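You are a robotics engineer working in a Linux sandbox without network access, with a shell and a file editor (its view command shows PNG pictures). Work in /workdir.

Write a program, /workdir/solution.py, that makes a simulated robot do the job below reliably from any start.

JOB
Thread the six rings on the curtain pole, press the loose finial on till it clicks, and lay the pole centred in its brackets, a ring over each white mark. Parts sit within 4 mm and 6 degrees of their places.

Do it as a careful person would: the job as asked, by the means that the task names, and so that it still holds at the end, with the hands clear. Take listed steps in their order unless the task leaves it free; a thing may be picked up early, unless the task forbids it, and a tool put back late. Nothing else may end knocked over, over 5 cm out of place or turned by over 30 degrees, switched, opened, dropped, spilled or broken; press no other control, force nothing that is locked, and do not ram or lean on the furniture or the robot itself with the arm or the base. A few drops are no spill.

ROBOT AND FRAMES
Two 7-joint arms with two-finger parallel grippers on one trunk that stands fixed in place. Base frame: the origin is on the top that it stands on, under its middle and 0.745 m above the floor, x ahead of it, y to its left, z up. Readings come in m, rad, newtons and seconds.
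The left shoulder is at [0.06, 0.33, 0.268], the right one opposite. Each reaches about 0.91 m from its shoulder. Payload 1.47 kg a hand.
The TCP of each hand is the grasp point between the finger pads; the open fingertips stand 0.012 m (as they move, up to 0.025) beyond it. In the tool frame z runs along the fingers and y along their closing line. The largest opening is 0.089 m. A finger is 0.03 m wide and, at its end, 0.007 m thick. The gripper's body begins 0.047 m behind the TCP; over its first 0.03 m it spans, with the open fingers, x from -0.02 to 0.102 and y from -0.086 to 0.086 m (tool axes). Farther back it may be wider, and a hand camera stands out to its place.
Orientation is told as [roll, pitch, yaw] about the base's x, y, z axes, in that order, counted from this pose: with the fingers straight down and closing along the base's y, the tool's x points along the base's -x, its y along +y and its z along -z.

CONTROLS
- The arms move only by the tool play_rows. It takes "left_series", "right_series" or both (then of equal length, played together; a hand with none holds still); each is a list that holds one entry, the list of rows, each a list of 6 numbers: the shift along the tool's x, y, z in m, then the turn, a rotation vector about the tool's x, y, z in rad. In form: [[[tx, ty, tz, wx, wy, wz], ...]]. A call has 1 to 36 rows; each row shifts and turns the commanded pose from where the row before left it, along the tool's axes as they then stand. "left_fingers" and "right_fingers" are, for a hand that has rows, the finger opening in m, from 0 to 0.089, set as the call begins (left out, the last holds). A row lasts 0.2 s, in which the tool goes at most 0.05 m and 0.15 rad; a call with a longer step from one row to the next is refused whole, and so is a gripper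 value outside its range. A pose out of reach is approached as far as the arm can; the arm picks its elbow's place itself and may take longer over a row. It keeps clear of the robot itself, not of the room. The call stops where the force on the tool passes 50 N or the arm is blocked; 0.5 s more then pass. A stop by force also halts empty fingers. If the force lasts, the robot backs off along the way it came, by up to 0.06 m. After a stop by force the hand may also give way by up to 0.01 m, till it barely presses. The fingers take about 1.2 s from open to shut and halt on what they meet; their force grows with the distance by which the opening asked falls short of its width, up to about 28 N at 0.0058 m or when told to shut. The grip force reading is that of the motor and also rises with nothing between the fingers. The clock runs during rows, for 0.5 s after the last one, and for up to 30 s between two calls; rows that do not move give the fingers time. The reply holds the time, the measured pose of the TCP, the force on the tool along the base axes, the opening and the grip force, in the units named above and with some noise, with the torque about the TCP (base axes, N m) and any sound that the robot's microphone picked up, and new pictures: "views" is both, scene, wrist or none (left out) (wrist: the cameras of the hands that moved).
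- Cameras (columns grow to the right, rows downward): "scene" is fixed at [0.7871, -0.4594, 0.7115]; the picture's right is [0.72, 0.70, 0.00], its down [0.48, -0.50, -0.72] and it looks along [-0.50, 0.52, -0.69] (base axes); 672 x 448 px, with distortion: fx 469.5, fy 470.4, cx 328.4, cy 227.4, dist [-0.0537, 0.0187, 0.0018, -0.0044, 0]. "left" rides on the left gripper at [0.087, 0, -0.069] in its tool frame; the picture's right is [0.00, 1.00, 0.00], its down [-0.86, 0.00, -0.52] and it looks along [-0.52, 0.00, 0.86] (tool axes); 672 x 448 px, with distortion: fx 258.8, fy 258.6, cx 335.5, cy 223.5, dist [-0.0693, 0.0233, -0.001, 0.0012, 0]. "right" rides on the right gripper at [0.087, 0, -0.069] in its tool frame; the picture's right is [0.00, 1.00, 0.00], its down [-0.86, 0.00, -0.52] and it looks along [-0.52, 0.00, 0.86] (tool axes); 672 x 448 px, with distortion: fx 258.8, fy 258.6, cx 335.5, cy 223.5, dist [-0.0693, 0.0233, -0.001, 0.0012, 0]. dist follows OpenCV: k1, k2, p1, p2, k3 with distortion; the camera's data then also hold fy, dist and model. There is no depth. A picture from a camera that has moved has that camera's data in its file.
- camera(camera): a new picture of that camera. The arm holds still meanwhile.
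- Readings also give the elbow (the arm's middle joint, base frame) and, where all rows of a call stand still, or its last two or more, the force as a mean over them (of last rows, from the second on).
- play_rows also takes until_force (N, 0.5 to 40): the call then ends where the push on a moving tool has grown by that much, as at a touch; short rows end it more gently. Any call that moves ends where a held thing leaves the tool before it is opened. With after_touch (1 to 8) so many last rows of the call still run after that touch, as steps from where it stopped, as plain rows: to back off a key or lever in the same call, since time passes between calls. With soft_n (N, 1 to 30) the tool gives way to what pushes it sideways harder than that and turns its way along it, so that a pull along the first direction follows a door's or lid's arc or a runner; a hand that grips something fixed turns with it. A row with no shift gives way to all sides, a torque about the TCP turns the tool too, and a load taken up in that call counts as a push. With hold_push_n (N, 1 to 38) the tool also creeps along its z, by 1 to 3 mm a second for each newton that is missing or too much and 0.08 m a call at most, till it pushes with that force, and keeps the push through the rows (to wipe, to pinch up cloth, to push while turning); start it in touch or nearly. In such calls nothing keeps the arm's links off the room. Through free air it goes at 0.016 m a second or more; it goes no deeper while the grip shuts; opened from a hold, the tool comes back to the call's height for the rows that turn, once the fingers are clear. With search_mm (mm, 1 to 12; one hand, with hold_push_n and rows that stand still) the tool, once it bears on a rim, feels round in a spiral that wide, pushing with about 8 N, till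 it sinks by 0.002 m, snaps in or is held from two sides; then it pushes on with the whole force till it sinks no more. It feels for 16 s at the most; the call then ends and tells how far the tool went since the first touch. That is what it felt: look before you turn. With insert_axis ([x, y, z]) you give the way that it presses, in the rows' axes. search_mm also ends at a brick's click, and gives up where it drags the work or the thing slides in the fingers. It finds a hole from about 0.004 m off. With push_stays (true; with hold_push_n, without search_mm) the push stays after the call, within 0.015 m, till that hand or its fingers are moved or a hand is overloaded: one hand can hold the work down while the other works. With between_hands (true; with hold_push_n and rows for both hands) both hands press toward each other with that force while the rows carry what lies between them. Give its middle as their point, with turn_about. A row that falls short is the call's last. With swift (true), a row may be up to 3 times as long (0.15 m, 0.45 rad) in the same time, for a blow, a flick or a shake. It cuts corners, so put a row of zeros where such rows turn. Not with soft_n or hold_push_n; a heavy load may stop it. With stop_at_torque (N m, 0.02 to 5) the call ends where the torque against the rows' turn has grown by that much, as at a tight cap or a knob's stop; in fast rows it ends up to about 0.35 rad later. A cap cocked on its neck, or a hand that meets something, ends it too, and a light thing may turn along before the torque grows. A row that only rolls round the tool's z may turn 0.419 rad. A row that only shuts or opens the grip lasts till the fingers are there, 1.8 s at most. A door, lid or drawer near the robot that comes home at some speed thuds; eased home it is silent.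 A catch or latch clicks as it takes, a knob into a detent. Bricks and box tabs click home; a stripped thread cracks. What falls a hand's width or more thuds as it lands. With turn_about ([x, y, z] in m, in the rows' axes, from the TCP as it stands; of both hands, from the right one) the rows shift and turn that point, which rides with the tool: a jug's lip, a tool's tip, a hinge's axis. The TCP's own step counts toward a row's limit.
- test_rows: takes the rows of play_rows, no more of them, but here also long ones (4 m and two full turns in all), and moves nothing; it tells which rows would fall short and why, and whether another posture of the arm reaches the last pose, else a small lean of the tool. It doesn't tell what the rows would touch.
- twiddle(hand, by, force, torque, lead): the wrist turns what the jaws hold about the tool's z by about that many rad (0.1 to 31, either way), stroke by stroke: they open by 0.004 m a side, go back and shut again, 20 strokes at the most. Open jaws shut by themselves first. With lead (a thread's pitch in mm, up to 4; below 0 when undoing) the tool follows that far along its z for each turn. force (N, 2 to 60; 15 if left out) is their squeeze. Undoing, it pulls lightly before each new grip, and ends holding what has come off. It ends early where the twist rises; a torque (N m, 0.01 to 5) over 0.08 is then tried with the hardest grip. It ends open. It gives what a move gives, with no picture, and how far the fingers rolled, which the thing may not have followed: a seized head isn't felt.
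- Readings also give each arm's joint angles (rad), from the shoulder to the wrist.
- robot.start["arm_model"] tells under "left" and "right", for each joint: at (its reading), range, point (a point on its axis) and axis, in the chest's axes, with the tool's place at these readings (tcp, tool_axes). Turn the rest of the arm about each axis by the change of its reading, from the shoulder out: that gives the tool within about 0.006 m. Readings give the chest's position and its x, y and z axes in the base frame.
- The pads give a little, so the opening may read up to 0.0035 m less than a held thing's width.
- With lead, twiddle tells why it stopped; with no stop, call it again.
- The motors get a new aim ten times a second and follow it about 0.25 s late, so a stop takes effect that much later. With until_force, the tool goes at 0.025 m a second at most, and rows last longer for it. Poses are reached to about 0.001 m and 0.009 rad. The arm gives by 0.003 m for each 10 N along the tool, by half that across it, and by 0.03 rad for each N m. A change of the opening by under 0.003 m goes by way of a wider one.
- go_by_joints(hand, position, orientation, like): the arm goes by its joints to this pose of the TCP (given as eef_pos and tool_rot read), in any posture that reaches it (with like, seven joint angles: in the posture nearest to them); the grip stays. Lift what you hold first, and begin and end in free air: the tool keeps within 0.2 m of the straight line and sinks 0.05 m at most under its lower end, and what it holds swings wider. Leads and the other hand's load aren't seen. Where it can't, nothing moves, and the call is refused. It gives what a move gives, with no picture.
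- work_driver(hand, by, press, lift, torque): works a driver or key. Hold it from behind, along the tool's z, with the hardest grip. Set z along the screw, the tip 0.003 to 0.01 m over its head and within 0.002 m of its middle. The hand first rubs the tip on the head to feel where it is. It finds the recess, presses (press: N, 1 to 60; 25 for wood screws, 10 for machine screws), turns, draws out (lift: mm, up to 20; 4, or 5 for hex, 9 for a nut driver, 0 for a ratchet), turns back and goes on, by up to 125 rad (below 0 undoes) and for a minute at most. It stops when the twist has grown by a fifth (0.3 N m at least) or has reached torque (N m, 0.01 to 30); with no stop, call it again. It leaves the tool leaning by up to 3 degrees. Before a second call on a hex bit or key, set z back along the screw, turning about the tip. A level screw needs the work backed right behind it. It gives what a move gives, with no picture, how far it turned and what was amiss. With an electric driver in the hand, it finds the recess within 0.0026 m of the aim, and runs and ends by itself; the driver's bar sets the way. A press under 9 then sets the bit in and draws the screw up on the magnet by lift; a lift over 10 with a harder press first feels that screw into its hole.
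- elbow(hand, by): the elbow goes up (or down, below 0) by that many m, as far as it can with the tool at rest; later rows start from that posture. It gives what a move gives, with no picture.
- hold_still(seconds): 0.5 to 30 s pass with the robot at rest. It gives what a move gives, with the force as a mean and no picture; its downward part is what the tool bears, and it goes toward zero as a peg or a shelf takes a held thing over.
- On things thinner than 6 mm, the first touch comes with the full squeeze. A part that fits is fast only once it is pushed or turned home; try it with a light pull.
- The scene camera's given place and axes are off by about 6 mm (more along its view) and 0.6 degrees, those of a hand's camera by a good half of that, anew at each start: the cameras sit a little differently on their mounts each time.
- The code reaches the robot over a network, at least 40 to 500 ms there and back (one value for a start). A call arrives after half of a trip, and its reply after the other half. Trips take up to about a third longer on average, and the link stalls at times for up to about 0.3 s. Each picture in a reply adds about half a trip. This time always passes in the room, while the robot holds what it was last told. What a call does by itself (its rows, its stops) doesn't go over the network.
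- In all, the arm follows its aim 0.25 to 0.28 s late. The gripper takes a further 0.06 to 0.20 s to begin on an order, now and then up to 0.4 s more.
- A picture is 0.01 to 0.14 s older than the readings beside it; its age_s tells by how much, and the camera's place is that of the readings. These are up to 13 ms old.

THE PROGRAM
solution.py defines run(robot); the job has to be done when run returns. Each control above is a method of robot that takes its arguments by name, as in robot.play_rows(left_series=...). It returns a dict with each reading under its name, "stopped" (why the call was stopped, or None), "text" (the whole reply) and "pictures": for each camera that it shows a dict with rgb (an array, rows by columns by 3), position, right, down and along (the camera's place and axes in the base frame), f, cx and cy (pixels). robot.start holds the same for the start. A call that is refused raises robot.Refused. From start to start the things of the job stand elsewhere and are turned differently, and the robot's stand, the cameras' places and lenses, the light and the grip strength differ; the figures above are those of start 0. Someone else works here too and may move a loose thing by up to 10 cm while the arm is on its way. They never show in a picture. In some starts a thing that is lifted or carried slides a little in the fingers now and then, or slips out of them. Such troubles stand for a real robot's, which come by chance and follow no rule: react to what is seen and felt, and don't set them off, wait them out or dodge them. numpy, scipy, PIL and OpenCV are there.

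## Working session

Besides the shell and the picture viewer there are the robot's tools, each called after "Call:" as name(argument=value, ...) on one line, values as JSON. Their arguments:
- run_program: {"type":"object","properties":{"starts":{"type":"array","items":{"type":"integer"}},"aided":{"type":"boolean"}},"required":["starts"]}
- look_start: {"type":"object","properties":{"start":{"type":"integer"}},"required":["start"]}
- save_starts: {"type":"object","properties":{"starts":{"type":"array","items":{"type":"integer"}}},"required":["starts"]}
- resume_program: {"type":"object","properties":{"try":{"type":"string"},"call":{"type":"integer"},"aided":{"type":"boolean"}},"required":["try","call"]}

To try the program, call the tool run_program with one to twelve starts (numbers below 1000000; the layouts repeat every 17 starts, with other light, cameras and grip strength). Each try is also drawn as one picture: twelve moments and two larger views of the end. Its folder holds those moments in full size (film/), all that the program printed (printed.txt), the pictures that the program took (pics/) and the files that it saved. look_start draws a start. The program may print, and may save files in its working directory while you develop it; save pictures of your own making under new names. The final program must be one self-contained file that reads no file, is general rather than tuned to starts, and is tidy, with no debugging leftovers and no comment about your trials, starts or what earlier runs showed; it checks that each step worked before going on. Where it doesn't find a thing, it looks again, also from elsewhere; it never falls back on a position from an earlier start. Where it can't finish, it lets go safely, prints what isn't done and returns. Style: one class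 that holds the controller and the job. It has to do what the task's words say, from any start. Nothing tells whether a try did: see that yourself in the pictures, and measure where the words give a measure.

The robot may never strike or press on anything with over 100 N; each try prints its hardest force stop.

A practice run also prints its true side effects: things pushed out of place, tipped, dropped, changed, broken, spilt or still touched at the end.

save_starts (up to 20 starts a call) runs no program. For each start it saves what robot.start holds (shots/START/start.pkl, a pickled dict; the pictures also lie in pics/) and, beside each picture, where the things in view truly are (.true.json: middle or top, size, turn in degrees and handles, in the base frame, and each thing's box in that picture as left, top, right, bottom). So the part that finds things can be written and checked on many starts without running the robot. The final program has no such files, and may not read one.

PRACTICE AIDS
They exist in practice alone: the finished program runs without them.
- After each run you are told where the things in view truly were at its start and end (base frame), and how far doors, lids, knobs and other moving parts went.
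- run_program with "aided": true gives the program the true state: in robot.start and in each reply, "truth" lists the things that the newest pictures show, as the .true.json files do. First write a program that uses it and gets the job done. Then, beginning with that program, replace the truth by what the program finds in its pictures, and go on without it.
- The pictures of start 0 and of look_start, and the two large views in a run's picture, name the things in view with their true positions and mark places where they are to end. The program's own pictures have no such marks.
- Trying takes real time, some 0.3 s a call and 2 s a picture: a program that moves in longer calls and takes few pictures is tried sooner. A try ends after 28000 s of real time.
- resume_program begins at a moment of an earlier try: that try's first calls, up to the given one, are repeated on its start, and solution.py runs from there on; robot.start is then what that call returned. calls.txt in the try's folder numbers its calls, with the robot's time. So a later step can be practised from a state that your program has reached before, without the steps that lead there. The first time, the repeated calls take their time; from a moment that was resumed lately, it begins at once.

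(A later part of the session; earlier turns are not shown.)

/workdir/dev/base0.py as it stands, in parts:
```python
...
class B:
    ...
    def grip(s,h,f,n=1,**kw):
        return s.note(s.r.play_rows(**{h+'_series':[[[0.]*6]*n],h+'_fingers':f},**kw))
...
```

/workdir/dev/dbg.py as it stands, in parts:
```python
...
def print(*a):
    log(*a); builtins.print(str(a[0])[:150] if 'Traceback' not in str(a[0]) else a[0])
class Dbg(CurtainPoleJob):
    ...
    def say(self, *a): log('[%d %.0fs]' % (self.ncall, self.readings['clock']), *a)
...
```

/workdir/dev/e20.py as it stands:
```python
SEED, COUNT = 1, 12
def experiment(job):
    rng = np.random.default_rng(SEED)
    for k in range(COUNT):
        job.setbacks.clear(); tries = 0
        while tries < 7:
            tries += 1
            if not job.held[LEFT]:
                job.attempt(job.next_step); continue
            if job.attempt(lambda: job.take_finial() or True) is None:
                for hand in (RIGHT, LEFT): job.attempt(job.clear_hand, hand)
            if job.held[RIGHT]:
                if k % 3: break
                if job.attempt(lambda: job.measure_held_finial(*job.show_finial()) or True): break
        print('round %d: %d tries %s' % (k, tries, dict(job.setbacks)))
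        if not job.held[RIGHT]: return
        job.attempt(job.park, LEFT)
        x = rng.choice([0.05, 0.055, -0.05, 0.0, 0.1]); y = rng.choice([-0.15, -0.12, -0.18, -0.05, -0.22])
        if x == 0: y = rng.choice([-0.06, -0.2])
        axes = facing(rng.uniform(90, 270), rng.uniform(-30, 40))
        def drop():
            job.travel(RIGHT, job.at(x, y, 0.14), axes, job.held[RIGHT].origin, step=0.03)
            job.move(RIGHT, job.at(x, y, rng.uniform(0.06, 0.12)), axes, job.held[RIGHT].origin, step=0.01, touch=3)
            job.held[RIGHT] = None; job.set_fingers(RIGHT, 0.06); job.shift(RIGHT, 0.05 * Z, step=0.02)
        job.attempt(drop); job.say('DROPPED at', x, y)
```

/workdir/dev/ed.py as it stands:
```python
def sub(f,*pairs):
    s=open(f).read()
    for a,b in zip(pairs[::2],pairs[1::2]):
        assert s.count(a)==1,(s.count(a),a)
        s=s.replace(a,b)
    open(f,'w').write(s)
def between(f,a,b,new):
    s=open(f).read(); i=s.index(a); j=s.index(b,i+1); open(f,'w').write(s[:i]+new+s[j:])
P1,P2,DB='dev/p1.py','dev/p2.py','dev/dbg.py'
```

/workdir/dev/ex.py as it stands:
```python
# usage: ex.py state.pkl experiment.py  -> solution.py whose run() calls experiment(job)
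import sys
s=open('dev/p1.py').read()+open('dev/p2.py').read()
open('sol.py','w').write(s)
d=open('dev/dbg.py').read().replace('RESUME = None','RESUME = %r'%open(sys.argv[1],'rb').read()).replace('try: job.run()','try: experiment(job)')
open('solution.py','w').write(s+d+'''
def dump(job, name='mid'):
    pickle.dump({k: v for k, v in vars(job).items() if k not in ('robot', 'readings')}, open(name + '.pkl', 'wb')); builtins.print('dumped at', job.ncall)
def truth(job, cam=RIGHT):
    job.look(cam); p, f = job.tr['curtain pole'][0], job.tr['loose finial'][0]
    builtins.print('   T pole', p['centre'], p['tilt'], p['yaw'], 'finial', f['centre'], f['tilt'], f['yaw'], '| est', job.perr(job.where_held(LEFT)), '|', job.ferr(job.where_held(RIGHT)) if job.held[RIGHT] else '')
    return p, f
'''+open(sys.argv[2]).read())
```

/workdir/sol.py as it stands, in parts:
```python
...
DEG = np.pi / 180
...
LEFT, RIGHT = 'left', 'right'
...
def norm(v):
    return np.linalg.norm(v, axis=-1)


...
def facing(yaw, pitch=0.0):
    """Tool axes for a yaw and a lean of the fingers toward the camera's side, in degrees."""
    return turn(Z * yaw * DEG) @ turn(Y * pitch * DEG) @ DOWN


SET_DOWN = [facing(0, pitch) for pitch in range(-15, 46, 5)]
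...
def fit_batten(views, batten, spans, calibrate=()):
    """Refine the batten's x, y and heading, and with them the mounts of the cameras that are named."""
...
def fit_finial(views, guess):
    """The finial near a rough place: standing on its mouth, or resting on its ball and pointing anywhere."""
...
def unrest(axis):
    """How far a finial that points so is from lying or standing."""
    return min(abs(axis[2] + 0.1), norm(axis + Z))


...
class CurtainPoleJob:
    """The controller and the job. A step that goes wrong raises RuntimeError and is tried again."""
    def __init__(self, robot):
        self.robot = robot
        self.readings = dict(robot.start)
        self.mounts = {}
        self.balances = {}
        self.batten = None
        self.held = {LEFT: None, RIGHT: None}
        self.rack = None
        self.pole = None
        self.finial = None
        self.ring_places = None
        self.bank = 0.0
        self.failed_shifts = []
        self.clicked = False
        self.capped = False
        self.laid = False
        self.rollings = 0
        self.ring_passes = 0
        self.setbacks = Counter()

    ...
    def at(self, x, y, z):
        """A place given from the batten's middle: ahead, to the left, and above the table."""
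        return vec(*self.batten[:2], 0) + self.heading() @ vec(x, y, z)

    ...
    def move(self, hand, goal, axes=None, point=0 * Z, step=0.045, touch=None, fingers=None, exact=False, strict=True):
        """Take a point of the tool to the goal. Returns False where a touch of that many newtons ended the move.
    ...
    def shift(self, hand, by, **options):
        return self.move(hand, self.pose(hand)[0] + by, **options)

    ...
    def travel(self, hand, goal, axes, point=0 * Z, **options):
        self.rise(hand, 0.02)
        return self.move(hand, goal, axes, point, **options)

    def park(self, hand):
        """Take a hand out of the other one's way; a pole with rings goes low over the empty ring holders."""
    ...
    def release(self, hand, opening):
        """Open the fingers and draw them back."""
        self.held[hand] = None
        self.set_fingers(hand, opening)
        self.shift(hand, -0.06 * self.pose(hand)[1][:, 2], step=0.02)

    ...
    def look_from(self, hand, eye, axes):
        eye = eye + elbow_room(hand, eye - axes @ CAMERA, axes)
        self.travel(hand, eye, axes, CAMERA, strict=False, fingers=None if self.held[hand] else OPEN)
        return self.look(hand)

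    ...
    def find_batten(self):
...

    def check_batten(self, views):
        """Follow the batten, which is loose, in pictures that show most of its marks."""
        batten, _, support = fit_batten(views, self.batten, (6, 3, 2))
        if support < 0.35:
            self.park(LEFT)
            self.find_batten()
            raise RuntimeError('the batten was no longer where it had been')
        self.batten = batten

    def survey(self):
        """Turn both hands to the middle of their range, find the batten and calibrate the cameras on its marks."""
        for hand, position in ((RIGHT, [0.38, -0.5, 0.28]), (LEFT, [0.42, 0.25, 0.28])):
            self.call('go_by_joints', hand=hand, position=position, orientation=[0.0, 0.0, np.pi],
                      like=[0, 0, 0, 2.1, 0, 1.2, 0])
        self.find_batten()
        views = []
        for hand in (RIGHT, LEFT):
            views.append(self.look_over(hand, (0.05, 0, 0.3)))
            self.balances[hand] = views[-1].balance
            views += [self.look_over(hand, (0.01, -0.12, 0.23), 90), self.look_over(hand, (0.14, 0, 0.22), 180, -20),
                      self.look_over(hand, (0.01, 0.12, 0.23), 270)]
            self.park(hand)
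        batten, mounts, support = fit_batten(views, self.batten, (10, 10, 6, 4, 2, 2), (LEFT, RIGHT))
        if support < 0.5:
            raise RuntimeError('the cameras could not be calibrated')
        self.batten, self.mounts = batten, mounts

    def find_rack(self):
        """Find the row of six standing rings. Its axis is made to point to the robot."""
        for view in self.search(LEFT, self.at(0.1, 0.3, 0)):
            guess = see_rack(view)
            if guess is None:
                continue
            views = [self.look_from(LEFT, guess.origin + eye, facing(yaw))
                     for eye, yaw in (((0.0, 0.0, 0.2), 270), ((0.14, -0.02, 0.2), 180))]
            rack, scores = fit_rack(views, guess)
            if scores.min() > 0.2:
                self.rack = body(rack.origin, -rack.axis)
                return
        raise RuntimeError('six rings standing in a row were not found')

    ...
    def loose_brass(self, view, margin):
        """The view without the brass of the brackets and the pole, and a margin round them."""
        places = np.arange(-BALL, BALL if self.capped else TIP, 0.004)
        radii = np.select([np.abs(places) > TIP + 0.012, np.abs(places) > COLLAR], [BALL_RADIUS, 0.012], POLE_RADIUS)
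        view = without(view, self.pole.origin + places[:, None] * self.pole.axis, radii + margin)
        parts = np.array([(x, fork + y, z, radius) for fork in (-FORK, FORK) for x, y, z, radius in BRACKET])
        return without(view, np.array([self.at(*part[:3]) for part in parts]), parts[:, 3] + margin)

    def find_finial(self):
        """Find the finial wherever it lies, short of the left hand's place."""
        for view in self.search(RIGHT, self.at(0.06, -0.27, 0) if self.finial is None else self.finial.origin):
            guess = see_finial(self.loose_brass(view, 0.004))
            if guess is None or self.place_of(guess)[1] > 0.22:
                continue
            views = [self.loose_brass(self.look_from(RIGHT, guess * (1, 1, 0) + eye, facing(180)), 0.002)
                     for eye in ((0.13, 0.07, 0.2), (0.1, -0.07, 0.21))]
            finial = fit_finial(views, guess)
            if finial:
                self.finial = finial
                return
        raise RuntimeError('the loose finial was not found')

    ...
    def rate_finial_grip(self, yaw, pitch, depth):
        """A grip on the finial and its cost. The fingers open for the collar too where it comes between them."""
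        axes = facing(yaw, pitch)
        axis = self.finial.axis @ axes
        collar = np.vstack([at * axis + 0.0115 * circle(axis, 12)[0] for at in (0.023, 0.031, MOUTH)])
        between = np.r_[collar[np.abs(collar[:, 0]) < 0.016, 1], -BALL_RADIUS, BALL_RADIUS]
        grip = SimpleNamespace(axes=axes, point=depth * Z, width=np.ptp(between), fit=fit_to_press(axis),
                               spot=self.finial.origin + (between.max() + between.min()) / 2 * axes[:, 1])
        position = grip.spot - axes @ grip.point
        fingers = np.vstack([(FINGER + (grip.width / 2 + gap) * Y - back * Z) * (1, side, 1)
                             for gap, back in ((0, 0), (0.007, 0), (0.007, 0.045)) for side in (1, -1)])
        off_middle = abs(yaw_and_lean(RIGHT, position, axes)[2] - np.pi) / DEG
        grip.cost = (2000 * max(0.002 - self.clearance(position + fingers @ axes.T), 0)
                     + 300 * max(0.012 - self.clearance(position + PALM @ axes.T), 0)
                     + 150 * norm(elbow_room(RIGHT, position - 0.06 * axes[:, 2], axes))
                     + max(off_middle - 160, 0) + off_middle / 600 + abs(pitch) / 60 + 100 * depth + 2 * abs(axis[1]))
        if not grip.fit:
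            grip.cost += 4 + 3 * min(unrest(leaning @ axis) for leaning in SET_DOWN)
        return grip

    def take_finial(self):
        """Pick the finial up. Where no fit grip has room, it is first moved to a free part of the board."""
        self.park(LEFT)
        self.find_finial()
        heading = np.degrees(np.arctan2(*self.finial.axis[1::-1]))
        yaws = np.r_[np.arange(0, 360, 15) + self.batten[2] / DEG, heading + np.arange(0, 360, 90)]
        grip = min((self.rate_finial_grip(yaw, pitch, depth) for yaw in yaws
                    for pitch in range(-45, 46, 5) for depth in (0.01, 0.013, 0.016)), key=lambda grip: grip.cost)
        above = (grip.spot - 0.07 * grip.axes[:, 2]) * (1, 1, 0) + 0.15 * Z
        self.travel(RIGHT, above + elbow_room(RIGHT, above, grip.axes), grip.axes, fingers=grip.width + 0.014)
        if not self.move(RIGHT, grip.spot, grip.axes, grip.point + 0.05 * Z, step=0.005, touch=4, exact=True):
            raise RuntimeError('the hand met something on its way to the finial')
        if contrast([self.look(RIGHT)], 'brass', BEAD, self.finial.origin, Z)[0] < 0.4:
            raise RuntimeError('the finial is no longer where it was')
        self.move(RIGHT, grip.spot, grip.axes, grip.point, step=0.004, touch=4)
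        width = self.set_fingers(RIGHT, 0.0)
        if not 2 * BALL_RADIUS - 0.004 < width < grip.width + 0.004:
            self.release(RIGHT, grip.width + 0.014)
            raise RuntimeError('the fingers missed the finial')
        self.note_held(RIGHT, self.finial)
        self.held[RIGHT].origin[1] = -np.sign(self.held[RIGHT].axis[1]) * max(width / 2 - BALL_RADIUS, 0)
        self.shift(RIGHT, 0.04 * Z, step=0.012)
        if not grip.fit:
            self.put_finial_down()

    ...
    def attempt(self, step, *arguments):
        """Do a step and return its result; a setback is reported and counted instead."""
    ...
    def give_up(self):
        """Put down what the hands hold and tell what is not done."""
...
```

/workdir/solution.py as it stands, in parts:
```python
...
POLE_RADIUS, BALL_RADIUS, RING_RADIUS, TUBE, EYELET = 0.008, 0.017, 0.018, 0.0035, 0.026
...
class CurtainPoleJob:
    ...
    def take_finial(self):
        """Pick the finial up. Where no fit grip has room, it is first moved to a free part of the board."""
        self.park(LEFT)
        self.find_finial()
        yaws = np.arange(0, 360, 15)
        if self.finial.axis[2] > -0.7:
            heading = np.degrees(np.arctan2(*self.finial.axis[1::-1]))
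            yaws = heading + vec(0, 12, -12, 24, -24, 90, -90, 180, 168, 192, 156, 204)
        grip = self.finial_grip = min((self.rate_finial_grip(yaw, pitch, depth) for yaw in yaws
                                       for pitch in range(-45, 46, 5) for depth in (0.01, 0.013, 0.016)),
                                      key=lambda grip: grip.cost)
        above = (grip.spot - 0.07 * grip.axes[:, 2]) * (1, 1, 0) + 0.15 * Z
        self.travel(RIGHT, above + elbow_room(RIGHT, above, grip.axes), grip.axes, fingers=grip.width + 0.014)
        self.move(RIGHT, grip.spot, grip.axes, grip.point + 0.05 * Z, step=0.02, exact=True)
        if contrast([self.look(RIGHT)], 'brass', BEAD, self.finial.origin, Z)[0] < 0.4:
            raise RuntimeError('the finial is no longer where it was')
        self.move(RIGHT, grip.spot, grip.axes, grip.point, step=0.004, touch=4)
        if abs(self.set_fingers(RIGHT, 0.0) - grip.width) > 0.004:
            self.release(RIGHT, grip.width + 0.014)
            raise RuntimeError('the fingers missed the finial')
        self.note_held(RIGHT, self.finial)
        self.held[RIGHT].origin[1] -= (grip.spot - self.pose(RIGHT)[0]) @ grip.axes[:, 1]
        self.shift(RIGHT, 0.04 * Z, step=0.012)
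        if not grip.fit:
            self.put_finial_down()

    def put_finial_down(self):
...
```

```bash
cd /workdir && cp tmp/solution_051.py solution.py && cut -c1-200 runs/052_start118/log.txt
```

```text
[109 195s] finial [  85.2 -342.    48.9] err [-0.4 -0.   0.9] tilt 0.0/0
[110 200s]    off right [-0.2  1.   5. ] [-0.19, -0.052, 0.068, 2.323, 0.007, 0.876, -0.127]
[116 212s]     shut right 33.3
[117 214s] finial grip [  0.    0.  179.9] [ 0.  0. 10.] 0.034 True 1.01
Setback: the right hand lost what it held.
[126 228s] finial [  41.8 -246.8   26.4] err [-0.2  0.3  0.8] tilt 81.7/82
[133 246s]     shut right 32.6
[134 248s] finial grip [  0.    0.  134.2] [ 0.  0. 10.] 0.034 True 1.09
[148 274s]  held finial at [-0.  -0.6 10.6] [56.9  0.6  6.6] moved [-0.5 -0.6  1.3] [ 0.2  0.8 -1.7] err [ 0.1 -0.1 -0.5] tilt 74.0/76
round 0: 2 tries {'the right hand lost what it held': 1}
[158 299s] DROPPED at -0.05 -0.18
[164 312s]    off right [-2.  -3.6 -1.7] [0.298, 0.122, 0.646, 2.225, -0.098, 0.827, 1.009]
[166 315s]    off right [1.1 3.8 1.3] [0.267, -0.358, 0.501, 2.623, 0.229, 0.845, 0.583]
[167 315s] finial [-119.8   38.2   17.1] err [0.8 0.2 1. ] tilt 84.4/82
[177 339s]     shut right 33.4
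[178 341s] finial grip [ 0.   0.  90.6] [ 0.  0. 16.] 0.034 True 5.65
round 1: 1 tries {}
[184 356s] DROPPED at 0.055 -0.12
[187 362s]    off right [ 2.5 -1.4  3.1] [0.412, 0.288, 0.145, 1.958, -0.052, 0.904, 0.579]
[190 364s] finial [ 60.7 -84.5  25.9] err [-0.9  1.   1.5] tilt 87.8/82
[197 382s]     shut right 32.5
[198 384s] finial grip [   0.     0.  -177.7] [ 0.  0. 10.] 0.034 True 1.04
round 2: 1 tries {}
[203 396s] DROPPED at 0.0 -0.06
[210 405s] finial [ -12.  -104.6   44. ] err [ -7.4   8.5 -11.1] tilt 22.8/93
[218 427s]     shut right 32.2
[219 429s] finial grip [ 0.   0.  74.9] [ 0.  0. 10.] 0.039075628788486014 True 1.80
[227 447s] MOVED curtain batten [0.395, -0.04, 0.049] [0.403, -0.042, 0.049] 92.0
[232 454s]  held finial at [-0.4 -0.8 11. ] [ 54.4 -16.5   7.2] moved [ 0.4 -0.8 -0.5] [ 39.1 -32.8 -45.6] err [-0.5  0.5  0.5] tilt 81.9/83
round 3: 1 tries {}
[239 474s] DROPPED at 0.05 -0.18
[244 482s]    off right [ 0.1 -5.1  2.6] [0.356, 0.068, -0.194, 2.22, 0.021, 0.853, 0.147]
[245 482s] finial [ 101.1 -134.1   26.2] err [0.4 0.1 0.9] tilt 82.9/83
[253 503s]     shut right 53.9
[259 517s]    touch right [ 0.7 -0.   2.1] [-1.2, 1.2, 0.6] [0.0, 0.01, -0.02]
[261 520s] finial grip [   0.     0.  -120.1] [ 0.  0. 10.] 0.055726503572150136 False 6.80
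[269 533s] finial [  99.1 -299.4   25.8] err [-0.6  0.3  3.9] tilt 100.7/83
[276 550s]     shut right 33.0
[277 553s] finial grip [  0.    5.  144.8] [ 0.  0. 13.] 0.034 True 1.44
Setback: the right hand lost what it held.
[286 566s] finial [  86.5 -297.5   26.6] err [0.2 0.5 1. ] tilt 81.5/82
[293 584s]     shut right 33.7
[294 586s] finial grip [  0.    0.  139.9] [ 0.  0. 10.] 0.034 True 1.07
round 4: 3 tries {'the right hand lost what it held': 1}
[300 599s] DROPPED at 0.0 -0.06
[305 607s]    off right [ 4.2  2.1 -0.1] [0.209, -0.225, -0.204, 2.091, -0.051, 1.278, 0.024]
[310 614s]    off right [ 4.1  1.8 -0.9] [0.082, -0.471, -0.353, 2.733, -0.208, 0.867, -0.101]
[311 614s] finial [-229.3 -263.5   17. ] err [0.4 0.5 0.6] tilt 82.4/82
   >> [321] right hand out of reach, approached as far as the arm can: row 9 (row 9: the arm would meet the robot's body; short by 0.004 m and
[321 639s]    off right [ 6.2  7.7 16.1] [0.052, -0.428, 0.6, 3.028, 0.115, 0.99, 2.768]
[322 641s]     shut right 24.6
[324 645s]    off right [-3.7 -1.9 -1.5] [0.082, -0.55, 0.567, 2.894, 0.127, 1.234, 2.74]
[324 645s] finial grip [-0.  30.  47.8] [ 0.  0. 10.] 0.034 False 5.84
Setback: the fingers missed the finial.
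[329 656s]    off right [-2.   1.2 -4.3] [0.33, -0.082, -0.602, 2.065, -0.051, 1.148, -0.251]
[332 660s]    off right [-3.7  2.8  1.4] [0.504, -0.494, -0.199, 2.424, -0.101, 1.206, 0.365]
[336 666s]    off right [ 0.1 -4.2 -1.8] [0.255, -0.504, -0.482, 2.737, -0.29, 0.885, 0.016]
[346 681s] finial [-230.1 -264.1   16. ] err [-0.4 -0.1 -0.4] tilt 82.9/83
   >> [356] right hand out of reach, approached as far as the arm can: row 9 (row 9: the arm would meet the robot's body; short by 0.004 m and
[356 706s] finial grip [ 0.  30.  47.8] [ 0.  0. 10.] 0.034 False 5.81
Setback: the right arm fell short.
[365 725s]    off right [-0.2  4.2 -1.1] [0.49, -0.48, -0.19, 2.426, -0.094, 1.187, 0.358]
[379 747s] finial [-230.2 -264.4   16.2] err [-1.1 -0.1 -1.5] tilt 75.7/83
   >> [389] right hand out of reach, approached as far as the arm can: row 9 (row 9: the arm would meet the robot's body; short by 0.003 m and
[389 772s] finial grip [ 0.  30.  51.7] [ 0.  0. 10.] 0.034 False 5.82
Setback: the right arm fell short.
[390 775s]    off right [-2.2  1.9 -2.8] [-0.007, -0.623, 0.607, 2.752, 0.113, 1.405, 2.613]
[412 812s] finial [-230.1 -264.1   15.8] err [-0.4 -0.1 -0.4] tilt 83.9/83
   >> [422] right hand out of reach, approached as far as the arm can: row 10 (row 10: the arm would meet the robot's body; short by 0.004 m a
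[422 836s]    off right [ 6.9  6.2 14.9] [-0.023, -0.436, 0.691, 3.03, 0.155, 0.983, 2.733]
[423 838s]     shut right 27.2
[425 842s]    off right [-2.6 -0.6 -3.4] [0.002, -0.541, 0.651, 2.889, 0.157, 1.216, 2.709]
[425 842s] finial grip [ 0.  30.  47.9] [ 0.  0. 10.] 0.034 False 5.76
Setback: the fingers missed the finial.
[436 864s]    off right [ 4.2 -1.4  0.9] [0.585, -0.456, -0.073, 2.773, -0.045, 0.822, 0.55]
[450 886s] finial [-229.1 -265.8   16.2] err [ 0.4  0.5 -0.2] tilt 82.5/83
   >> [460] right hand out of reach, approached as far as the arm can: row 10 (row 10: the arm would meet the robot's body; short by 0.004 m a
[460 912s]    off right [ 5.6  5.7 13.6] [0.098, -0.419, 0.55, 3.044, 0.072, 0.969, 2.77]
[461 914s]     shut right 32.8
   >> [462] right hand out of reach, approached as far as the arm can: row 1 (row 1: the arm would meet the robot's body; short by 0.008 m and
[462 915s] finial grip [ 0.  30.  49.7] [ 0.  0. 10.] 0.034 False 5.83
Setback: the right arm fell short.
Setback: the right hand lost what it held.
[476 939s] finial [-153.1 -441.9   17.3] err [ 0.1 -0.2  0.7] tilt 82.0/82
[486 962s]     shut right 33.7
[487 964s] finial grip [  0.   10.  -99.8] [ 0.  0. 13.] 0.034 True 1.67
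round 5: 6 tries {'the fingers missed the finial': 2, 'the right arm fell short': 3, 'the right hand lost what it held': 1}
   >> [493] heard: thud
[494 980s] DROPPED at 0.05 -0.12
[501 991s] finial [  33.5 -112.7   42.4] err [-0.7 -0.  -0.5] tilt 50.7/50
[508 1006s]    touch right [ 1.2 -0.3 29.2] [0.3, 0.2, 0.3] [0.01, 0.0, -0.02]
[509 1008s]     shut right 0.0
[511 1012s] finial grip [  0.    0.  179.9] [ 0.  0. 13.] 0.034 True 1.58
Setback: the fingers missed the finial.
[513 1016s]    off right [2.9 0.2 3.4] [0.108, -0.063, -0.386, 2.033, -0.03, 1.168, -0.265]
[516 1020s] MOVED curtain batten [0.403, -0.042, 0.049] [0.401, -0.043, 0.049] 91.0
[520 1025s] finial [  30.7 -113.5   42.5] err [-0.4  0.4 -0.4] tilt 50.8/50
[521 1029s]    off right [ 0.8 -4.1  0.6] [0.349, -0.105, 0.091, 2.395, 0.007, 0.857, 0.173]
[527 1042s]     shut right 32.5
[528 1044s] finial grip [   0.     0.  -165.1] [ 0.  0. 13.] 0.03462858815241758 True 1.89
[539 1062s]  held finial at [ 1.2 -0.3 11.2] [41.  14.5 37.4] moved [ 1.7 -0.3 -1.8] [-0.3 -1.8  1. ] err [ 0.1 -0.8  1.6] tilt 36.0/35
round 6: 2 tries {'the fingers missed the finial': 1}
   >> [546] heard: thud, thud
[546 1083s] DROPPED at 0.05 -0.05
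[553 1095s]    off right [1.9 3.4 2. ] [0.639, 0.086, -0.017, 1.754, 0.0, 1.304, 0.621]
[560 1107s]    off right [-1.   3.   5.9] [0.391, -0.463, 0.19, 2.279, 0.091, 1.311, 0.538]
Setback: the loose finial was not found.
[581 1143s]    off right [-1.6 -4.1 -2.5] [0.276, 0.066, 0.349, 1.794, -0.026, 1.286, 0.635]
[584 1149s]    off right [-3.2  5.1  3.4] [-0.068, -0.48, -0.234, 2.292, -0.108, 1.323, -0.246]
Setback: the loose finial was not found.
[603 1180s]    off right [-1.6  4.7  2.7] [-0.106, -0.079, -0.171, 2.058, -0.014, 1.161, -0.271]
[608 1190s]    off right [ 3.1 -3.2 -1.4] [0.005, -0.229, -0.031, 2.107, -0.009, 1.26, -0.019]
[622 1213s]    off right [ 2.9  3.  -1.8] [0.447, 0.394, 0.552, 1.41, -0.206, 1.389, 0.995]
[629 1223s]    off right [ 0.3 -4.8 -0.8] [0.447, 0.239, 0.318, 2.021, -0.094, 0.894, 0.82]
Setback: the loose finial was not found.
[644 1252s]    off right [-1.1 -5.2 -1.6] [-0.017, -0.469, -0.298, 2.292, -0.138, 1.304, -0.248]
[656 1269s]    off right [ 4.3  1.4 -0.3] [0.564, 0.714, 0.449, 1.372, -0.319, 1.127, 1.054]
Setback: the loose finial was not found.
[663 1282s]    off right [ 3.8 -0.6  3.1] [0.033, -0.061, -0.314, 2.033, -0.024, 1.162, -0.271]
[668 1291s]    off right [-0.2 -3.3  3.4] [0.178, -0.244, -0.187, 2.103, -0.052, 1.278, 0.014]
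[671 1295s]    off right [ 0.8 -3.3  2.5] [0.431, 0.07, 0.185, 1.772, -0.01, 1.299, 0.623]
[674 1300s]    off right [1.1 1.5 4.2] [0.094, -0.485, -0.367, 2.272, -0.178, 1.33, -0.188]
[679 1309s]    off right [3.1 1.  3.7] [-0.063, -0.529, 0.543, 2.265, 0.269, 1.346, 0.363]
[683 1315s]    off right [ 0.1 -2.9 -5. ] [0.332, 0.401, 0.691, 1.447, -0.26, 1.386, 1.03]
[689 1322s]    off right [-1.6 -4.8  1.3] [0.504, 0.227, 0.258, 2.025, -0.066, 0.897, 0.801]
Setback: the loose finial was not found.
[695 1336s]    off right [-1.7  5.2 -1.6] [0.33, -0.087, 0.241, 2.073, 0.019, 1.154, 0.56]
[698 1341s]    off right [ 1.6 -4.1 -3.2] [0.084, -0.232, -0.108, 2.112, -0.024, 1.262, -0.012]
[716 1370s]    off right [-0.5  2.6  4.9] [0.59, 0.693, 0.415, 1.381, -0.29, 1.129, 1.042]
[719 1375s]    off right [-1.   0.6 -5.5] [0.668, 0.243, 0.093, 2.016, -0.028, 0.883, 0.773]
Setback: the loose finial was not found.
[725 1388s]    off right [-4.4 -4.9 -0.3] [0.525, -0.112, 0.035, 2.098, 0.007, 1.154, 0.559]
[738 1412s]    off right [-0.6  5.7  0.4] [0.333, -0.457, 0.244, 2.285, 0.108, 1.302, 0.525]
Setback: the loose finial was not found.
round 7: 7 tries {'the loose finial was not found': 7}
```

```bash
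cd /workdir && python3 - <<'EOF'
import sys; sys.path.insert(0,'dev')
from ed import *
between(P2,'    def check_batten','    def survey','''    def follow_batten(self, views):
        """Follow the batten, which is loose. False if the pictures don't show its marks where they were."""
        batten, _, support = fit_batten(views, self.batten, (6, 3, 2))
        if support > 0.35:
            self.batten = batten
        return support > 0.35

    def check_batten(self, views):
        if not self.follow_batten(views):
            self.park(LEFT)
            self.find_batten()
            raise RuntimeError('the batten was no longer where it had been')

''')
sub(P2,'''            views = [self.loose_brass(self.look_from(RIGHT, guess * (1, 1, 0) + eye, facing(180)), 0.002)
                     for eye in ((0.13, 0.07, 0.2), (0.1, -0.07, 0.21))]
            finial = fit_finial(views, guess)
''','''            views = [self.look_from(RIGHT, guess * (1, 1, 0) + eye, facing(180))
                     for eye in ((0.13, 0.07, 0.2), (0.1, -0.07, 0.21))]
            self.follow_batten(views)
            finial = fit_finial([self.loose_brass(view, 0.002) for view in views], guess)
''',
'''        self.ring_places = None
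        self.bank''','''        self.failed_grips = []
        self.ring_places = None
        self.bank''',
'''100 * depth + 2 * abs(axis[1]))
''','''100 * depth + 2 * abs(axis[1])
                     + sum(2 for other in self.failed_grips if norm(other.spot - grip.spot) < 0.02
                           and np.trace(other.axes.T @ axes) > 1 + 2 * np.cos(40 * DEG)))
''',
'''        above = (grip.spot - 0.07''','''        self.failed_grips.append(grip)
        above = (grip.spot - 0.07''',
'''        self.shift(RIGHT, 0.04 * Z, step=0.012)
''','''        self.failed_grips = []
        self.shift(RIGHT, 0.04 * Z, step=0.012)
''')
sub(DB,'''    def find_rack(self):''','''    def follow_batten(self, views):
        b, _, sup = fit_batten(views, self.batten, (6, 3, 2)); self.say('  follow', (b - self.batten) * (1e3, 1e3, 57.3), '%.2f' % sup); return CurtainPoleJob.follow_batten(self, views)
    def find_rack(self):''','''    def check_batten(self, views):
        b, _, sup = fit_batten(views, self.batten, (6, 3, 2)); self.say('  batten', (b - self.batten) * (1e3, 1e3, 57.3), '%.2f' % sup); CurtainPoleJob.check_batten(self, views)
''','')
s=open('dev/e20.py').read()
s=s[:s.index("        x = rng.choice")]+'''        x = rng.choice([0.05, 0.05, -0.05, 0.1]); y = rng.choice([-0.15, -0.12, -0.18, -0.05, -0.22])
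        axes = facing(rng.choice([90, 135, 225, 270, 250, 110]), rng.uniform(30, 60))
        def drop():
            job.travel(RIGHT, job.at(x, y, 0.14), axes, job.held[RIGHT].origin, step=0.03)
            job.move(RIGHT, job.at(x, y, 0.036), axes, job.held[RIGHT].origin, step=0.005, touch=3)
            job.release(RIGHT, 0.05)
        job.attempt(drop); job.say('DROPPED at', x, y)
'''
open('dev/e21.py','w').write(s.replace('SEED, COUNT = 1, 12','SEED, COUNT = 2, 12').replace("        if not job.held[RIGHT]: return","        if not job.held[RIGHT]: return job.give_up()").replace("while tries < 7:","while tries < 7 and job.setbacks['the loose finial was not found'] < 2:"))
EOF
python3 dev/ex.py runs/050_start124/state_$(ls runs/050_start124 | grep state | sed 's/state_//;s/.pkl//' | sort -n | sed -n 3p).pkl dev/e21.py; ls runs/050_start124 | grep state | head -4
```

```text
state_000.pkl
state_037.pkl
state_103.pkl
state_119.pkl
```

Call:
resume_program(try="050_start124", call=103, aided=true)

```text
start 124: the program ran to its end; ended at 1261 s after 605 calls; force stops 0; side effects: cp pole is still touched; picture: runs/053_start124/film.png
truly, at the start (base frame, m): curtain pole middle [0.531, -0.159, 0.037], turned 180.0 degrees; curtain ring middle [0.55, 0.19, 0.034], turned 0.0 degrees; curtain ring middle [0.508, 0.19, 0.034], turned 0.0 degrees; curtain ring middle [0.466, 0.19, 0.034], turned 0.0 degrees; curtain ring middle [0.424, 0.19, 0.034], turned 0.0 degrees; curtain ring middle [0.382, 0.19, 0.034], turned 0.0 degrees; curtain ring middle [0.34, 0.19, 0.034], turned 0.0 degrees; loose finial middle [0.534, -0.444, 0.037], turned -83.0 degrees; blue work board middle [0.445, -0.14, 0.018], turned 90.0 degrees; curtain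 batten middle [0.395, -0.14, 0.049], turned 90.0 degrees
truly, at the end (base frame, m): curtain pole middle [0.545, 0.186, 0.085], turned -73.0 degrees; curtain ring middle [0.561, 0.186, 0.082], turned -2.0 degrees; curtain ring middle [0.517, 0.187, 0.079], turned -3.0 degrees; loose finial middle [0.449, -0.204, 0.024], turned 171.0 degrees; curtain batten middle [0.393, -0.141, 0.049], turned 90.0 degrees; blue work board middle [0.445, -0.14, 0.018], turned 90.0 degrees
Setback: the right hand lost what it held.
round 0: 3 tries {'the right hand lost what it held': 1}
Setback: the right hand lost what it held.
round 1: 2 tries {'the right hand lost what it held': 1}
round 2: 1 tries {}
round 3: 1 tries {}
round 4: 1 tries {}
round 5: 2 tries {}
round 6: 2 tries {}
round 7: 2 tries {}
round 8: 2 tries {}
round 9: 1 tries {}
Setback: the right hand lost what it held.
round 10: 3 tries {'the right hand lost what it held': 1}
round 11: 1 tries {}
```

```bash
cd /workdir && cp tmp/solution_051.py solution.py; grep -v "   off " $(ls -d runs/053_*)/log.txt | cut -c1-180
```

```text
[111 170s]   follow [0.6 0.9 0.1] 0.83
[111 170s] finial [ 138.  -304.9   48.7] err [-0.6  0.1  0.7] tilt 0.0/0
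[118 185s]     shut right 33.4
[119 186s] finial grip [  0.    0.  164.9] [ 0.  0. 10.] 0.034 True 1.00
Setback: the right hand lost what it held.
[146 228s]   follow [-0.8 -0.7 -0.1] 0.91
[146 228s] finial [ 48.7 -41.4  26.3] err [-0.8  0.8  0.9] tilt 82.5/82
[153 244s]     shut right 57.0
[161 261s]    touch right [0.8 0.7 2.5] [-0.8, -0.1, 0.7] [0.0, 0.0, 0.02]
[163 264s] finial grip [   0.     0.  -179.3] [ 0.  0. 10.] 0.057112037296206807 False 7.02
[172 276s]   follow [ 1.1  1.1 -0.2] 0.86
[172 276s] finial [  99.1 -299.4   26.2] err [-1.4  0.   0.7] tilt 82.3/82
[179 292s]     shut right 32.4
[180 293s] finial grip [  0.    0.  174.5] [ 0.  0. 10.] 0.034 True 1.01
[193 314s]  held finial at [ 1.   0.1 10.5] [56.9 -0.9  6.8] moved [1.2 0.1 0.7] [ 0.1 -1.  -0.9] err [ 0.  -0.4 -1. ] tilt 74.2/74
round 0: 3 tries {'the right hand lost what it held': 1}
[203 338s]    touch right [-0.7  0.1 20.2] [-0.6, 0.5, -0.1] [0.0, -0.01, 0.01]
[205 341s] DROPPED at 0.1 -0.12
[215 354s]   follow [-0.9 -0.6  0.1] 0.73
[215 354s] finial [  90.  -136.2   26.6] err [-1.1  0.8  1.2] tilt 83.1/82
[222 371s]     shut right 32.8
[226 379s] finial grip [   0.     0.  -135.2] [ 0.  0. 10.] 0.05437098895460268 False 6.67
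Setback: the right hand lost what it held.
[236 393s]   follow [0.4 0.2 0.1] 0.84
[236 393s] finial [  95.2 -296.6   26.6] err [-0.7  0.8  1.3] tilt 83.0/82
[244 410s]     shut right 32.9
[245 412s] finial grip [  0.    0.  100.2] [ 0.  0. 10.] 0.034 True 1.11
round 1: 2 tries {'the right hand lost what it held': 1}
[250 422s]    touch right [ 0.6  0.  35.5] [0.3, -0.1, -0.6] [0.01, 0.03, -0.01]
[252 426s] DROPPED at 0.05 -0.18
[257 433s] MOVED curtain batten [0.395, -0.14, 0.049] [0.392, -0.14, 0.049] 89.0
[262 439s]   follow [-3.3 -0.1 -0.8] 0.79
[262 439s] finial [ 157.6 -207.4   26.3] err [-0.4  0.5  0.6] tilt 80.8/82
[271 459s]     shut right 32.6
[272 460s] finial grip [ 0.   0.  56.9] [ 0.  0. 10.] 0.034 True 1.20
round 2: 1 tries {}
[279 476s] DROPPED at 0.1 -0.05
[288 488s]   follow [-0.4 -0.6  0.1] 0.85
[288 488s] finial [102.2 -55.7  26.5] err [-1.   0.7  1. ] tilt 82.4/82
[296 505s]     shut right 32.7
[297 507s] finial grip [  0.    0.  113.1] [ 0.  0. 10.] 0.034 True 1.14
[311 529s]  held finial at [ 0.4 -0.1 10.3] [56.9 -1.1  6.8] moved [ 0.6 -0.1  0.4] [ 0.1 -0.9 -0.6] err [ 0.2 -0.6  0.2] tilt 75.0/74
round 3: 1 tries {}
[319 550s]    touch right [-0.8  0.3 26.8] [0.0, 0.8, -0.2] [-0.04, 0.02, -0.04]
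[321 553s] DROPPED at 0.05 -0.18
[331 565s]   follow [ 0.2 -0.1  0. ] 0.96
[331 565s] finial [  55.  -190.2   26.8] err [-0.7  0.5  1.1] tilt 81.0/82
[339 582s]     shut right 32.6
[340 584s] finial grip [  0.   15.  149.2] [ 0.  0. 16.] 0.034 True 4.76
round 4: 1 tries {}
[344 594s]    touch right [ 1.3 -0.1 18. ] [-0.6, -0.1, 1.3] [0.07, 0.02, 0.05]
[346 597s] DROPPED at 0.05 -0.18
[351 604s] MOVED curtain batten [0.392, -0.14, 0.049] [0.391, -0.14, 0.049] 89.0
[356 610s]   follow [-0.3 -0.1 -0.1] 0.95
[356 610s] finial [  47.4 -189.2   26.6] err [-1.   0.5  1. ] tilt 81.4/82
[363 625s]     shut right 55.4
[369 638s]    touch right [0.3 0.8 3. ] [0.0, -0.3, 0.8] [0.0, 0.01, -0.02]
[371 641s] finial grip [  0.   0. 179.] [ 0.  0. 10.] 0.056347339533970434 False 6.73
[378 650s]   follow [0.5 0.5 0.1] 0.86
[378 650s] finial [  94.8 -300.3   26.7] err [-0.7  0.2  1.6] tilt 84.7/82
[385 665s]     shut right 32.1
[386 667s] finial grip [  0.    0.  168.1] [ 0.  0. 10.] 0.034 True 1.00
round 5: 2 tries {}
[394 683s]    touch right [ 0.2 -1.5 22.3] [0.5, -1.3, 3.3] [-0.17, 0.09, 0.01]
[396 686s] DROPPED at 0.05 -0.05
[406 700s]   follow [-1.  -0.7 -0. ] 0.92
[406 700s] finial [ 46.4 -38.6  27. ] err [-0.8 -0.1  1.4] tilt 81.7/82
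[413 716s]     shut right 57.1
[420 731s]    touch right [0.2 1.  2.6] [-0.6, 0.7, 0.2] [0.0, 0.06, 0.03]
[422 734s] finial grip [  0.    0.  179.1] [ 0.  0. 10.] 0.057567405310683814 False 7.03
[430 745s]   follow [0.5 1.  0.1] 0.86
[430 745s] finial [  96.6 -295.7   26.4] err [-1.   1.1  1. ] tilt 82.5/82
[437 761s]     shut right 33.4
[438 763s] finial grip [  0.    0.  156.8] [ 0.  0. 10.] 0.034 True 1.02
[451 782s]  held finial at [ 1.2 -0.3  9.5] [56.7  0.4  8.2] moved [ 1.  -0.3  0.3] [-0.1  0.4  0.9] err [-0.6 -0.1  0.4] tilt 72.6/73
round 6: 2 tries {}
[462 808s]    touch right [-0.1  0.8 13. ] [1.4, -0.1, 0.7] [-0.03, -0.02, 0.0]
[464 811s] DROPPED at 0.05 -0.05
[474 824s]   follow [-0.2 -1.  -0.1] 0.89
[474 824s] finial [ 47.1 -57.1  26.2] err [-0.7  0.8  0.9] tilt 83.0/83
[481 840s]     shut right 56.5
[488 854s]    touch right [ 0.4 -0.8  2.3] [0.1, 0.2, 1.3] [0.04, 0.0, -0.03]
[490 858s] finial grip [  0.    0.  179.1] [ 0.  0. 10.] 0.057335293176232864 False 6.92
[497 866s]   follow [ 0.3  0.7 -0. ] 0.86
[497 866s] finial [  95.7 -302.3   26.6] err [-0.7  0.3  1.3] tilt 83.1/82
[504 881s]     shut right 32.9
[505 883s] finial grip [  0.    0.  157.9] [ 0.  0. 10.] 0.034 True 1.01
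round 7: 2 tries {}
[510 896s]    touch right [ 0.1 -0.2  9.6] [-1.6, -0.2, 0.7] [-0.01, -0.02, 0.02]
[512 899s] DROPPED at 0.1 -0.12
[521 911s]   follow [-0.2 -0.2 -0. ] 0.77
[521 911s] finial [ 100.6 -114.9   26.7] err [-0.5  0.4  1. ] tilt 81.0/82
[528 927s]     shut right 55.5
[534 940s]    touch right [-0.8  0.8  3. ] [-0.8, -0.9, 0.7] [-0.05, 0.01, 0.02]
[536 943s] finial grip [  0.    0.  164.1] [ 0.  0. 10.] 0.056530140133058265 False 6.82
[543 951s]   follow [0.5 0.3 0. ] 0.86
[543 951s] finial [  93.8 -302.7   26.4] err [-0.9 -0.2  0.5] tilt 80.1/82
[550 966s]     shut right 32.8
[551 968s] finial grip [   0.     0.  -166.3] [ 0.  0. 10.] 0.034 True 1.05
round 8: 2 tries {}
[557 982s]    touch right [ 0.  -0.1 39. ] [0.1, 0.3, 0.1] [-0.02, 0.02, 0.06]
[559 985s] DROPPED at 0.05 -0.12
[564 993s] MOVED curtain batten [0.391, -0.14, 0.049] [0.389, -0.141, 0.049] 89.0
[569 998s]   follow [-3.2 -0.9 -0.5] 0.78
[569 998s] finial [  90.9 -107.5   26.3] err [-0.5  0.5  1.1] tilt 83.5/82
[577 1016s]     shut right 32.5
[578 1018s] finial grip [  0.    0.  -90.3] [ 0.  0. 10.] 0.034 True 1.13
[591 1038s]  held finial at [-0.6  0.1 11.2] [56.8 -2.1  7. ] moved [-0.   0.1  0.4] [-0.1 -1.9  0.5] err [-0.  -0.7  0.1] tilt 75.2/75
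round 9: 1 tries {}
[601 1063s]    touch right [-0.3  0.7  5.8] [-0.5, 0.2, -0.8] [-0.04, 0.0, 0.01]
[603 1066s] DROPPED at -0.05 -0.22
[608 1073s] MOVED curtain batten [0.389, -0.141, 0.049] [0.393, -0.141, 0.049] 90.0
[614 1080s]   follow [ 3.9 -0.9  0.9] 0.99
[614 1080s] finial [ -60.6 -208.5   26.9] err [-0.4  0.5  1.5] tilt 83.1/82
[625 1103s]     shut right 33.1
[627 1107s] finial grip [-0.  15.  29.5] [ 0.  0. 16.] 0.04809561564208764 False 8.16
Setback: the right hand lost what it held.
[638 1123s]   follow [0.6 0.2 0.1] 0.99
[638 1123s] finial [ -50.  -225.4   26.4] err [-0.1  0.4  0.9] tilt 82.1/82
[648 1146s]     shut right 57.0
[659 1170s]    touch right [-0.  -0.3  2.7] [-0.2, -0.4, 0.3] [0.01, 0.02, 0.0]
[661 1173s] finial grip [ 0.   0.  29.6] [ 0.  0. 10.] 0.057560623175369044 False 7.18
[669 1184s]   follow [ 0.5  0.8 -0. ] 0.86
[669 1184s] finial [  96.5 -303.7   26.2] err [-1.5 -0.5  3.6] tilt 97.0/82
[676 1200s]     shut right 32.9
[677 1201s] finial grip [  0.    5.  164.6] [ 0.  0. 10.] 0.034 True 1.14
round 10: 3 tries {'the right hand lost what it held': 1}
[682 1213s]    touch right [ 0.4 -0.9 33.6] [1.0, -0.4, 0.7] [0.06, 0.07, 0.0]
[684 1216s] DROPPED at 0.1 -0.22
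[693 1228s]   follow [-0.7  0.1 -0.1] 0.76
[693 1228s] finial [ 102.  -232.5   26.4] err [-1.7  0.4  0.9] tilt 82.4/82
[700 1243s]     shut right 33.5
[701 1245s] finial grip [  0.    0.  150.9] [ 0.  0. 10.] 0.034 True 1.04
round 11: 1 tries {}
[706 1258s]    touch right [-0.  -0.7 10.8] [-0.5, -0.3, 0.6] [0.02, 0.04, 0.0]
[708 1261s] DROPPED at 0.05 -0.05
```

```bash
cd /workdir && python3 - <<'EOF'
import sys; sys.path.insert(0,'dev')
from ed import *
sub(P2,'''        if not grip.fit:
            grip.cost += 4 + 3 * min(unrest(leaning @ axis) for leaning in SET_DOWN)
''','''        if not grip.fit:
            grip.cost += 4 + 6 * abs(axis[0] * axis[1]) + 3 * min(unrest(leaning @ axis) for leaning in SET_DOWN)
''',"        if not 2 * BALL_RADIUS - 0.004 < width < grip.width + 0.004:","        if not max(2 * BALL_RADIUS - 0.004, grip.width - 0.012) < width < grip.width + 0.004:")
EOF
ls runs/050_start121 | grep state; grep -v "   off " runs/050_start121/log.txt | cut -c1-150 | head -40; python3 - <<'EOF'
import numpy as np
for l in open('/workdir/runs/050_start121/arms.txt'):
    w=l.split(); n=int(w[0])
    if 100<=n<=200 and n%2==0: v=np.array(w[2:],float).reshape(2,-1); print(n,w[1][:4],np.round(v[0,:6],2),end=' | ' if n%4==0 else '\n')
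EOF
```

```text
state_000.pkl
state_037.pkl
state_102.pkl
state_118.pkl
state_169.pkl
state_196.pkl
state_226.pkl
state_256.pkl
state_277.pkl
state_334.pkl
state_421.pkl
[37 61s] survey [ 394.7 -140.2   -0.1] {'left': array([ 4.4, -2.6, -4.4,  0.3, -1.3,  0.3]), 'right': array([-1.2, -0.9,  5.2, -1.9,  4.8,  3.8])} {'r
[46 74s] rack [ 49.9 329.6  30.5] [-1000.      0.1     0. ]
[53 81s] pole [136.4  -0.7  37.4] err [ 0.2 -0.9  0.4] tilt 90.0/90 yaw 90.0/180.0
[62 95s] round ('left', -0.07, np.float64(27.302222374514663))
[63 97s]     shut left 15.7
[74 115s]  held pole tip moved [-0.7  0.6 -0.4] err [ 1.2 -0.5 -0.5] tilt 89.8/90 yaw 179.6/-90.0
[77 118s]  held pole tip moved [-0.1  0.2  1.6] err [ 0.9 -0.6  0. ] tilt 89.8/90 yaw -179.9/-90.0
[84 125s]  held pole tip moved [-0.5 -0.9  0.4] err [ 0.7 -1.   1. ] tilt 90.5/91 yaw 179.7/-86.0
[91 134s]  held pole tip moved [ 0.   1.5 -0.2] err [ 0.9 -0.5  1. ] tilt 90.0/90 yaw 179.6/-90.0
[98 146s]  held pole tip moved [-0.6  0.2 -0.4] err [-0.7 -0.6  1. ] tilt 89.9/90 yaw 180.0/-90.0
[102 150s] threaded [-34.4   7.6  49.6  91.6 133.6 175.6]
[110 161s] finial [ -44.5 -357.8   48.6] err [-0.8  0.   0.6] tilt 0.0/0
[117 172s]     shut right 33.5
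[118 174s] finial grip [  0.   0. 150.] [ 0.  0. 10.] 0.034 True 1.00
[136 200s]  held finial at [-1.8  0.1  9.7] [ 3.3 -1.3 57.2] moved [-2.   0.1  1.3] [ 3.3 -1.3 -0.1] err [-2.2  0.4  0.3] tilt 30.1/30
[154 228s]  held pole tip moved [-0.3  0.9 -1.9] err [2.3 0.8 3.7] tilt 91.2/90 yaw -90.8/180.0
[154 228s]  held finial at [-0.   0.1 10. ] [ 0.3 -0.1 57.3] moved [1.8 0.  0.3] [-3.   1.2  0.1] err [-0.2  0.8 -0.8] tilt 90.2/90
   >> [159] heard: snap
[163 247s]    touch right [-0.7  9.5 -0.2] [0.1, 0.6, 0.2] [-0.03, -0.03, 0.01]
[163 247s]   home True 3 [0.1, 0.6, 0.2]
[184 280s]   batten [ 0.5 -0.5 -0.1] 0.94
[184 280s]  held pole tip moved [ 3.3  0.3 -2.6] err [ 0.7 -0.5  0.9] tilt 89.6/89 yaw 89.9/1.0
[187 283s]  held pole tip moved [-0.4 -0.  -0.3] err [ 0.3 -0.2  0.6] tilt 89.9/90 yaw 89.9/1.0
[196 301s] lay [ 0.3 31.  76.5] rings [-34.4   7.6  49.6  91.6 133.6 175.6] [-34.8   6.5  49.2  90.7 132.9 175.7]
[211 316s]   batten [-0.5  0.8  0.1] 0.75
[211 316s] inspect [ 394.7 -139.8   -0.1] shift 30.4 err [ 0.7 -0.5  0. ] tilt 90.0/90 yaw 90.0/0.0
    y [ -3.2  38.5  80.7 122.7 165.1 207.5] skew [2.3 0.7 0.6 0.8 0.9 0.7] roll [149. 149. 149. 148. 149. 148.] sc [79, 68, 76, 73, 57, 64]
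    T [ -4.2  37.8  79.8 121.8 164.8 206.8] yaw [-88.0, -91.0, -91.0, -90.0, -90.0, -90.0] tilt [150, 150, 150, 150, 150, 150]
[219 330s]     shut right 7.2
[241 354s]   batten [0.2 0.1 0. ] 0.76
[241 354s] inspect [ 394.9 -139.8    0.3] shift 30.4 err [ 0.9 -0.3  0. ] tilt 90.0/90 yaw 90.0/0.0
    y [-137.8   38.4   80.6  122.9  165.3  207.2] skew [2.3 0.5 0.1 0.4 0.  1. ] roll [148. 149. 150. 149. 148. 149.] sc [72, 69, 76, 73, 57, 66]
    T [-137.2   37.8   79.8  121.8  164.8  206.8] yaw [-89.0, -91.0, -91.0, -90.0, -90.0, -90.0] tilt [150, 150, 150, 150, 150, 150]
[254 376s] round ('left', np.float64(-0.02899999999999993), 0)
[255 378s]     shut left 15.5
[265 390s]   batten [ 0.7 -0.8 -0.2] 0.94
[265 390s]  held pole tip moved [  0.1  -0.6 -11.1] err [ 0.6 -0.6  0.3] tilt 92.0/92 yaw 90.1/-3.0
[268 392s]  held pole tip moved [-0.2  0.  -0.2] err [-0.1 -0.   0.4] tilt 90.3/90 yaw 89.9/0.0
[277 409s] lay [-0.5  0.2 75.8] rings [-168.3    8.    50.2   92.4  134.9  176.7] [-168.4    7.    50.    94.5  134.1  177.2]
[292 423s]   batten [-0.8  0.7  0.2] 0.78
100 play [ 0.58  0.19  0.05  0.    0.48 -3.14] | 102 came [ 0.58  0.19  0.05  0.    0.48 -3.14]
104 play [ 0.58  0.19  0.05  0.    0.48 -3.14] | 106 came [ 0.58  0.19  0.05  0.    0.48 -3.14]
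108 came [ 0.58  0.19  0.05  0.    0.48 -3.14] | 110 came [ 0.58  0.19  0.05  0.    0.48 -3.14]
112 play [ 0.58  0.19  0.05  0.    0.48 -3.14] | 114 play [ 0.58  0.19  0.05  0.    0.48 -3.14]
116 play [ 0.58  0.19  0.05  0.    0.48 -3.14] | 118 play [ 0.58  0.19  0.05  0.    0.48 -3.14]
120 play [ 0.58  0.19  0.05  0.    0.48 -3.14] | 122 play [ 0.58  0.19  0.05  0.    0.48 -3.14]
124 elbo [ 0.58  0.19  0.09 -0.    0.48  3.14] | 126 elbo [ 0.58  0.06  0.15 -0.    0.48  3.14]
128 elbo [ 0.58 -0.06  0.21  0.    0.48 -3.14] | 130 came [ 0.56 -0.06  0.21  0.    0.48 -3.14]
132 play [ 0.56 -0.06  0.21  0.    0.48 -3.14] | 134 play [ 0.56 -0.06  0.21  0.    0.48 -3.14]
136 came [ 0.56 -0.06  0.21  0.    0.48 -3.14] | 138 play [ 0.56 -0.06  0.21  0.    0.48 -3.14]
140 play [ 0.53  0.    0.2  -0.23  0.45 -2.72] | 142 play [ 0.5   0.07  0.18 -0.46  0.42 -2.3 ]
144 play [ 0.47  0.13  0.16 -0.68  0.38 -1.87] | 146 elbo [ 0.47  0.13  0.16 -0.68  0.38 -1.87]
148 play [ 0.47  0.13  0.16 -0.68  0.38 -1.87] | 150 play [ 0.47  0.13  0.16 -0.68  0.38 -1.87]
152 elbo [ 0.47  0.13  0.16 -0.68  0.38 -1.87] | 154 came [ 0.47  0.13  0.16 -0.68  0.38 -1.87]
156 play [ 0.47  0.13  0.16 -0.68  0.38 -1.87] | 158 play [ 0.47  0.13  0.16 -0.68  0.38 -1.87]
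160 play [ 0.47  0.13  0.16 -0.68  0.38 -1.86] | 162 play [ 0.47  0.13  0.16 -0.68  0.38 -1.86]
164 play [ 0.47  0.13  0.16 -0.68  0.38 -1.86] | 166 elbo [ 0.47  0.13  0.16 -0.68  0.38 -1.86]
168 play [ 0.47  0.13  0.16 -0.68  0.38 -1.86] | 170 play [ 0.47  0.13  0.16 -0.68  0.38 -1.86]
172 elbo [ 0.47  0.13  0.21 -0.68  0.36 -1.87] | 174 play [ 0.48 -0.07  0.21 -0.68  0.37  2.85]
176 play [ 0.39 -0.2   0.22 -0.68  0.36  1.29] | 178 play [ 0.39 -0.21  0.18 -0.68  0.36  1.28]
180 came [ 0.39 -0.21  0.18 -0.68  0.36  1.28] | 182 play [ 0.39 -0.21  0.18 -0.68  0.36  1.28]
184 came [ 0.39 -0.21  0.18 -0.68  0.36  1.28] | 186 came [ 0.39 -0.17  0.15 -0.68  0.36  1.28]
188 play [ 0.38 -0.17  0.11 -0.69  0.37  1.29] | 190 play [ 0.39 -0.17  0.11 -0.68  0.36  1.27]
192 play [ 0.39 -0.17  0.09 -0.68  0.37  1.28] | 194 play [ 0.42 -0.    0.16 -0.44  0.26  1.93]
196 play [0.54 0.28 0.23 0.   0.   3.14] | 198 came [0.54 0.28 0.23 0.   0.   3.14]
200 came [0.54 0.28 0.23 0.   0.   3.14] | 
```

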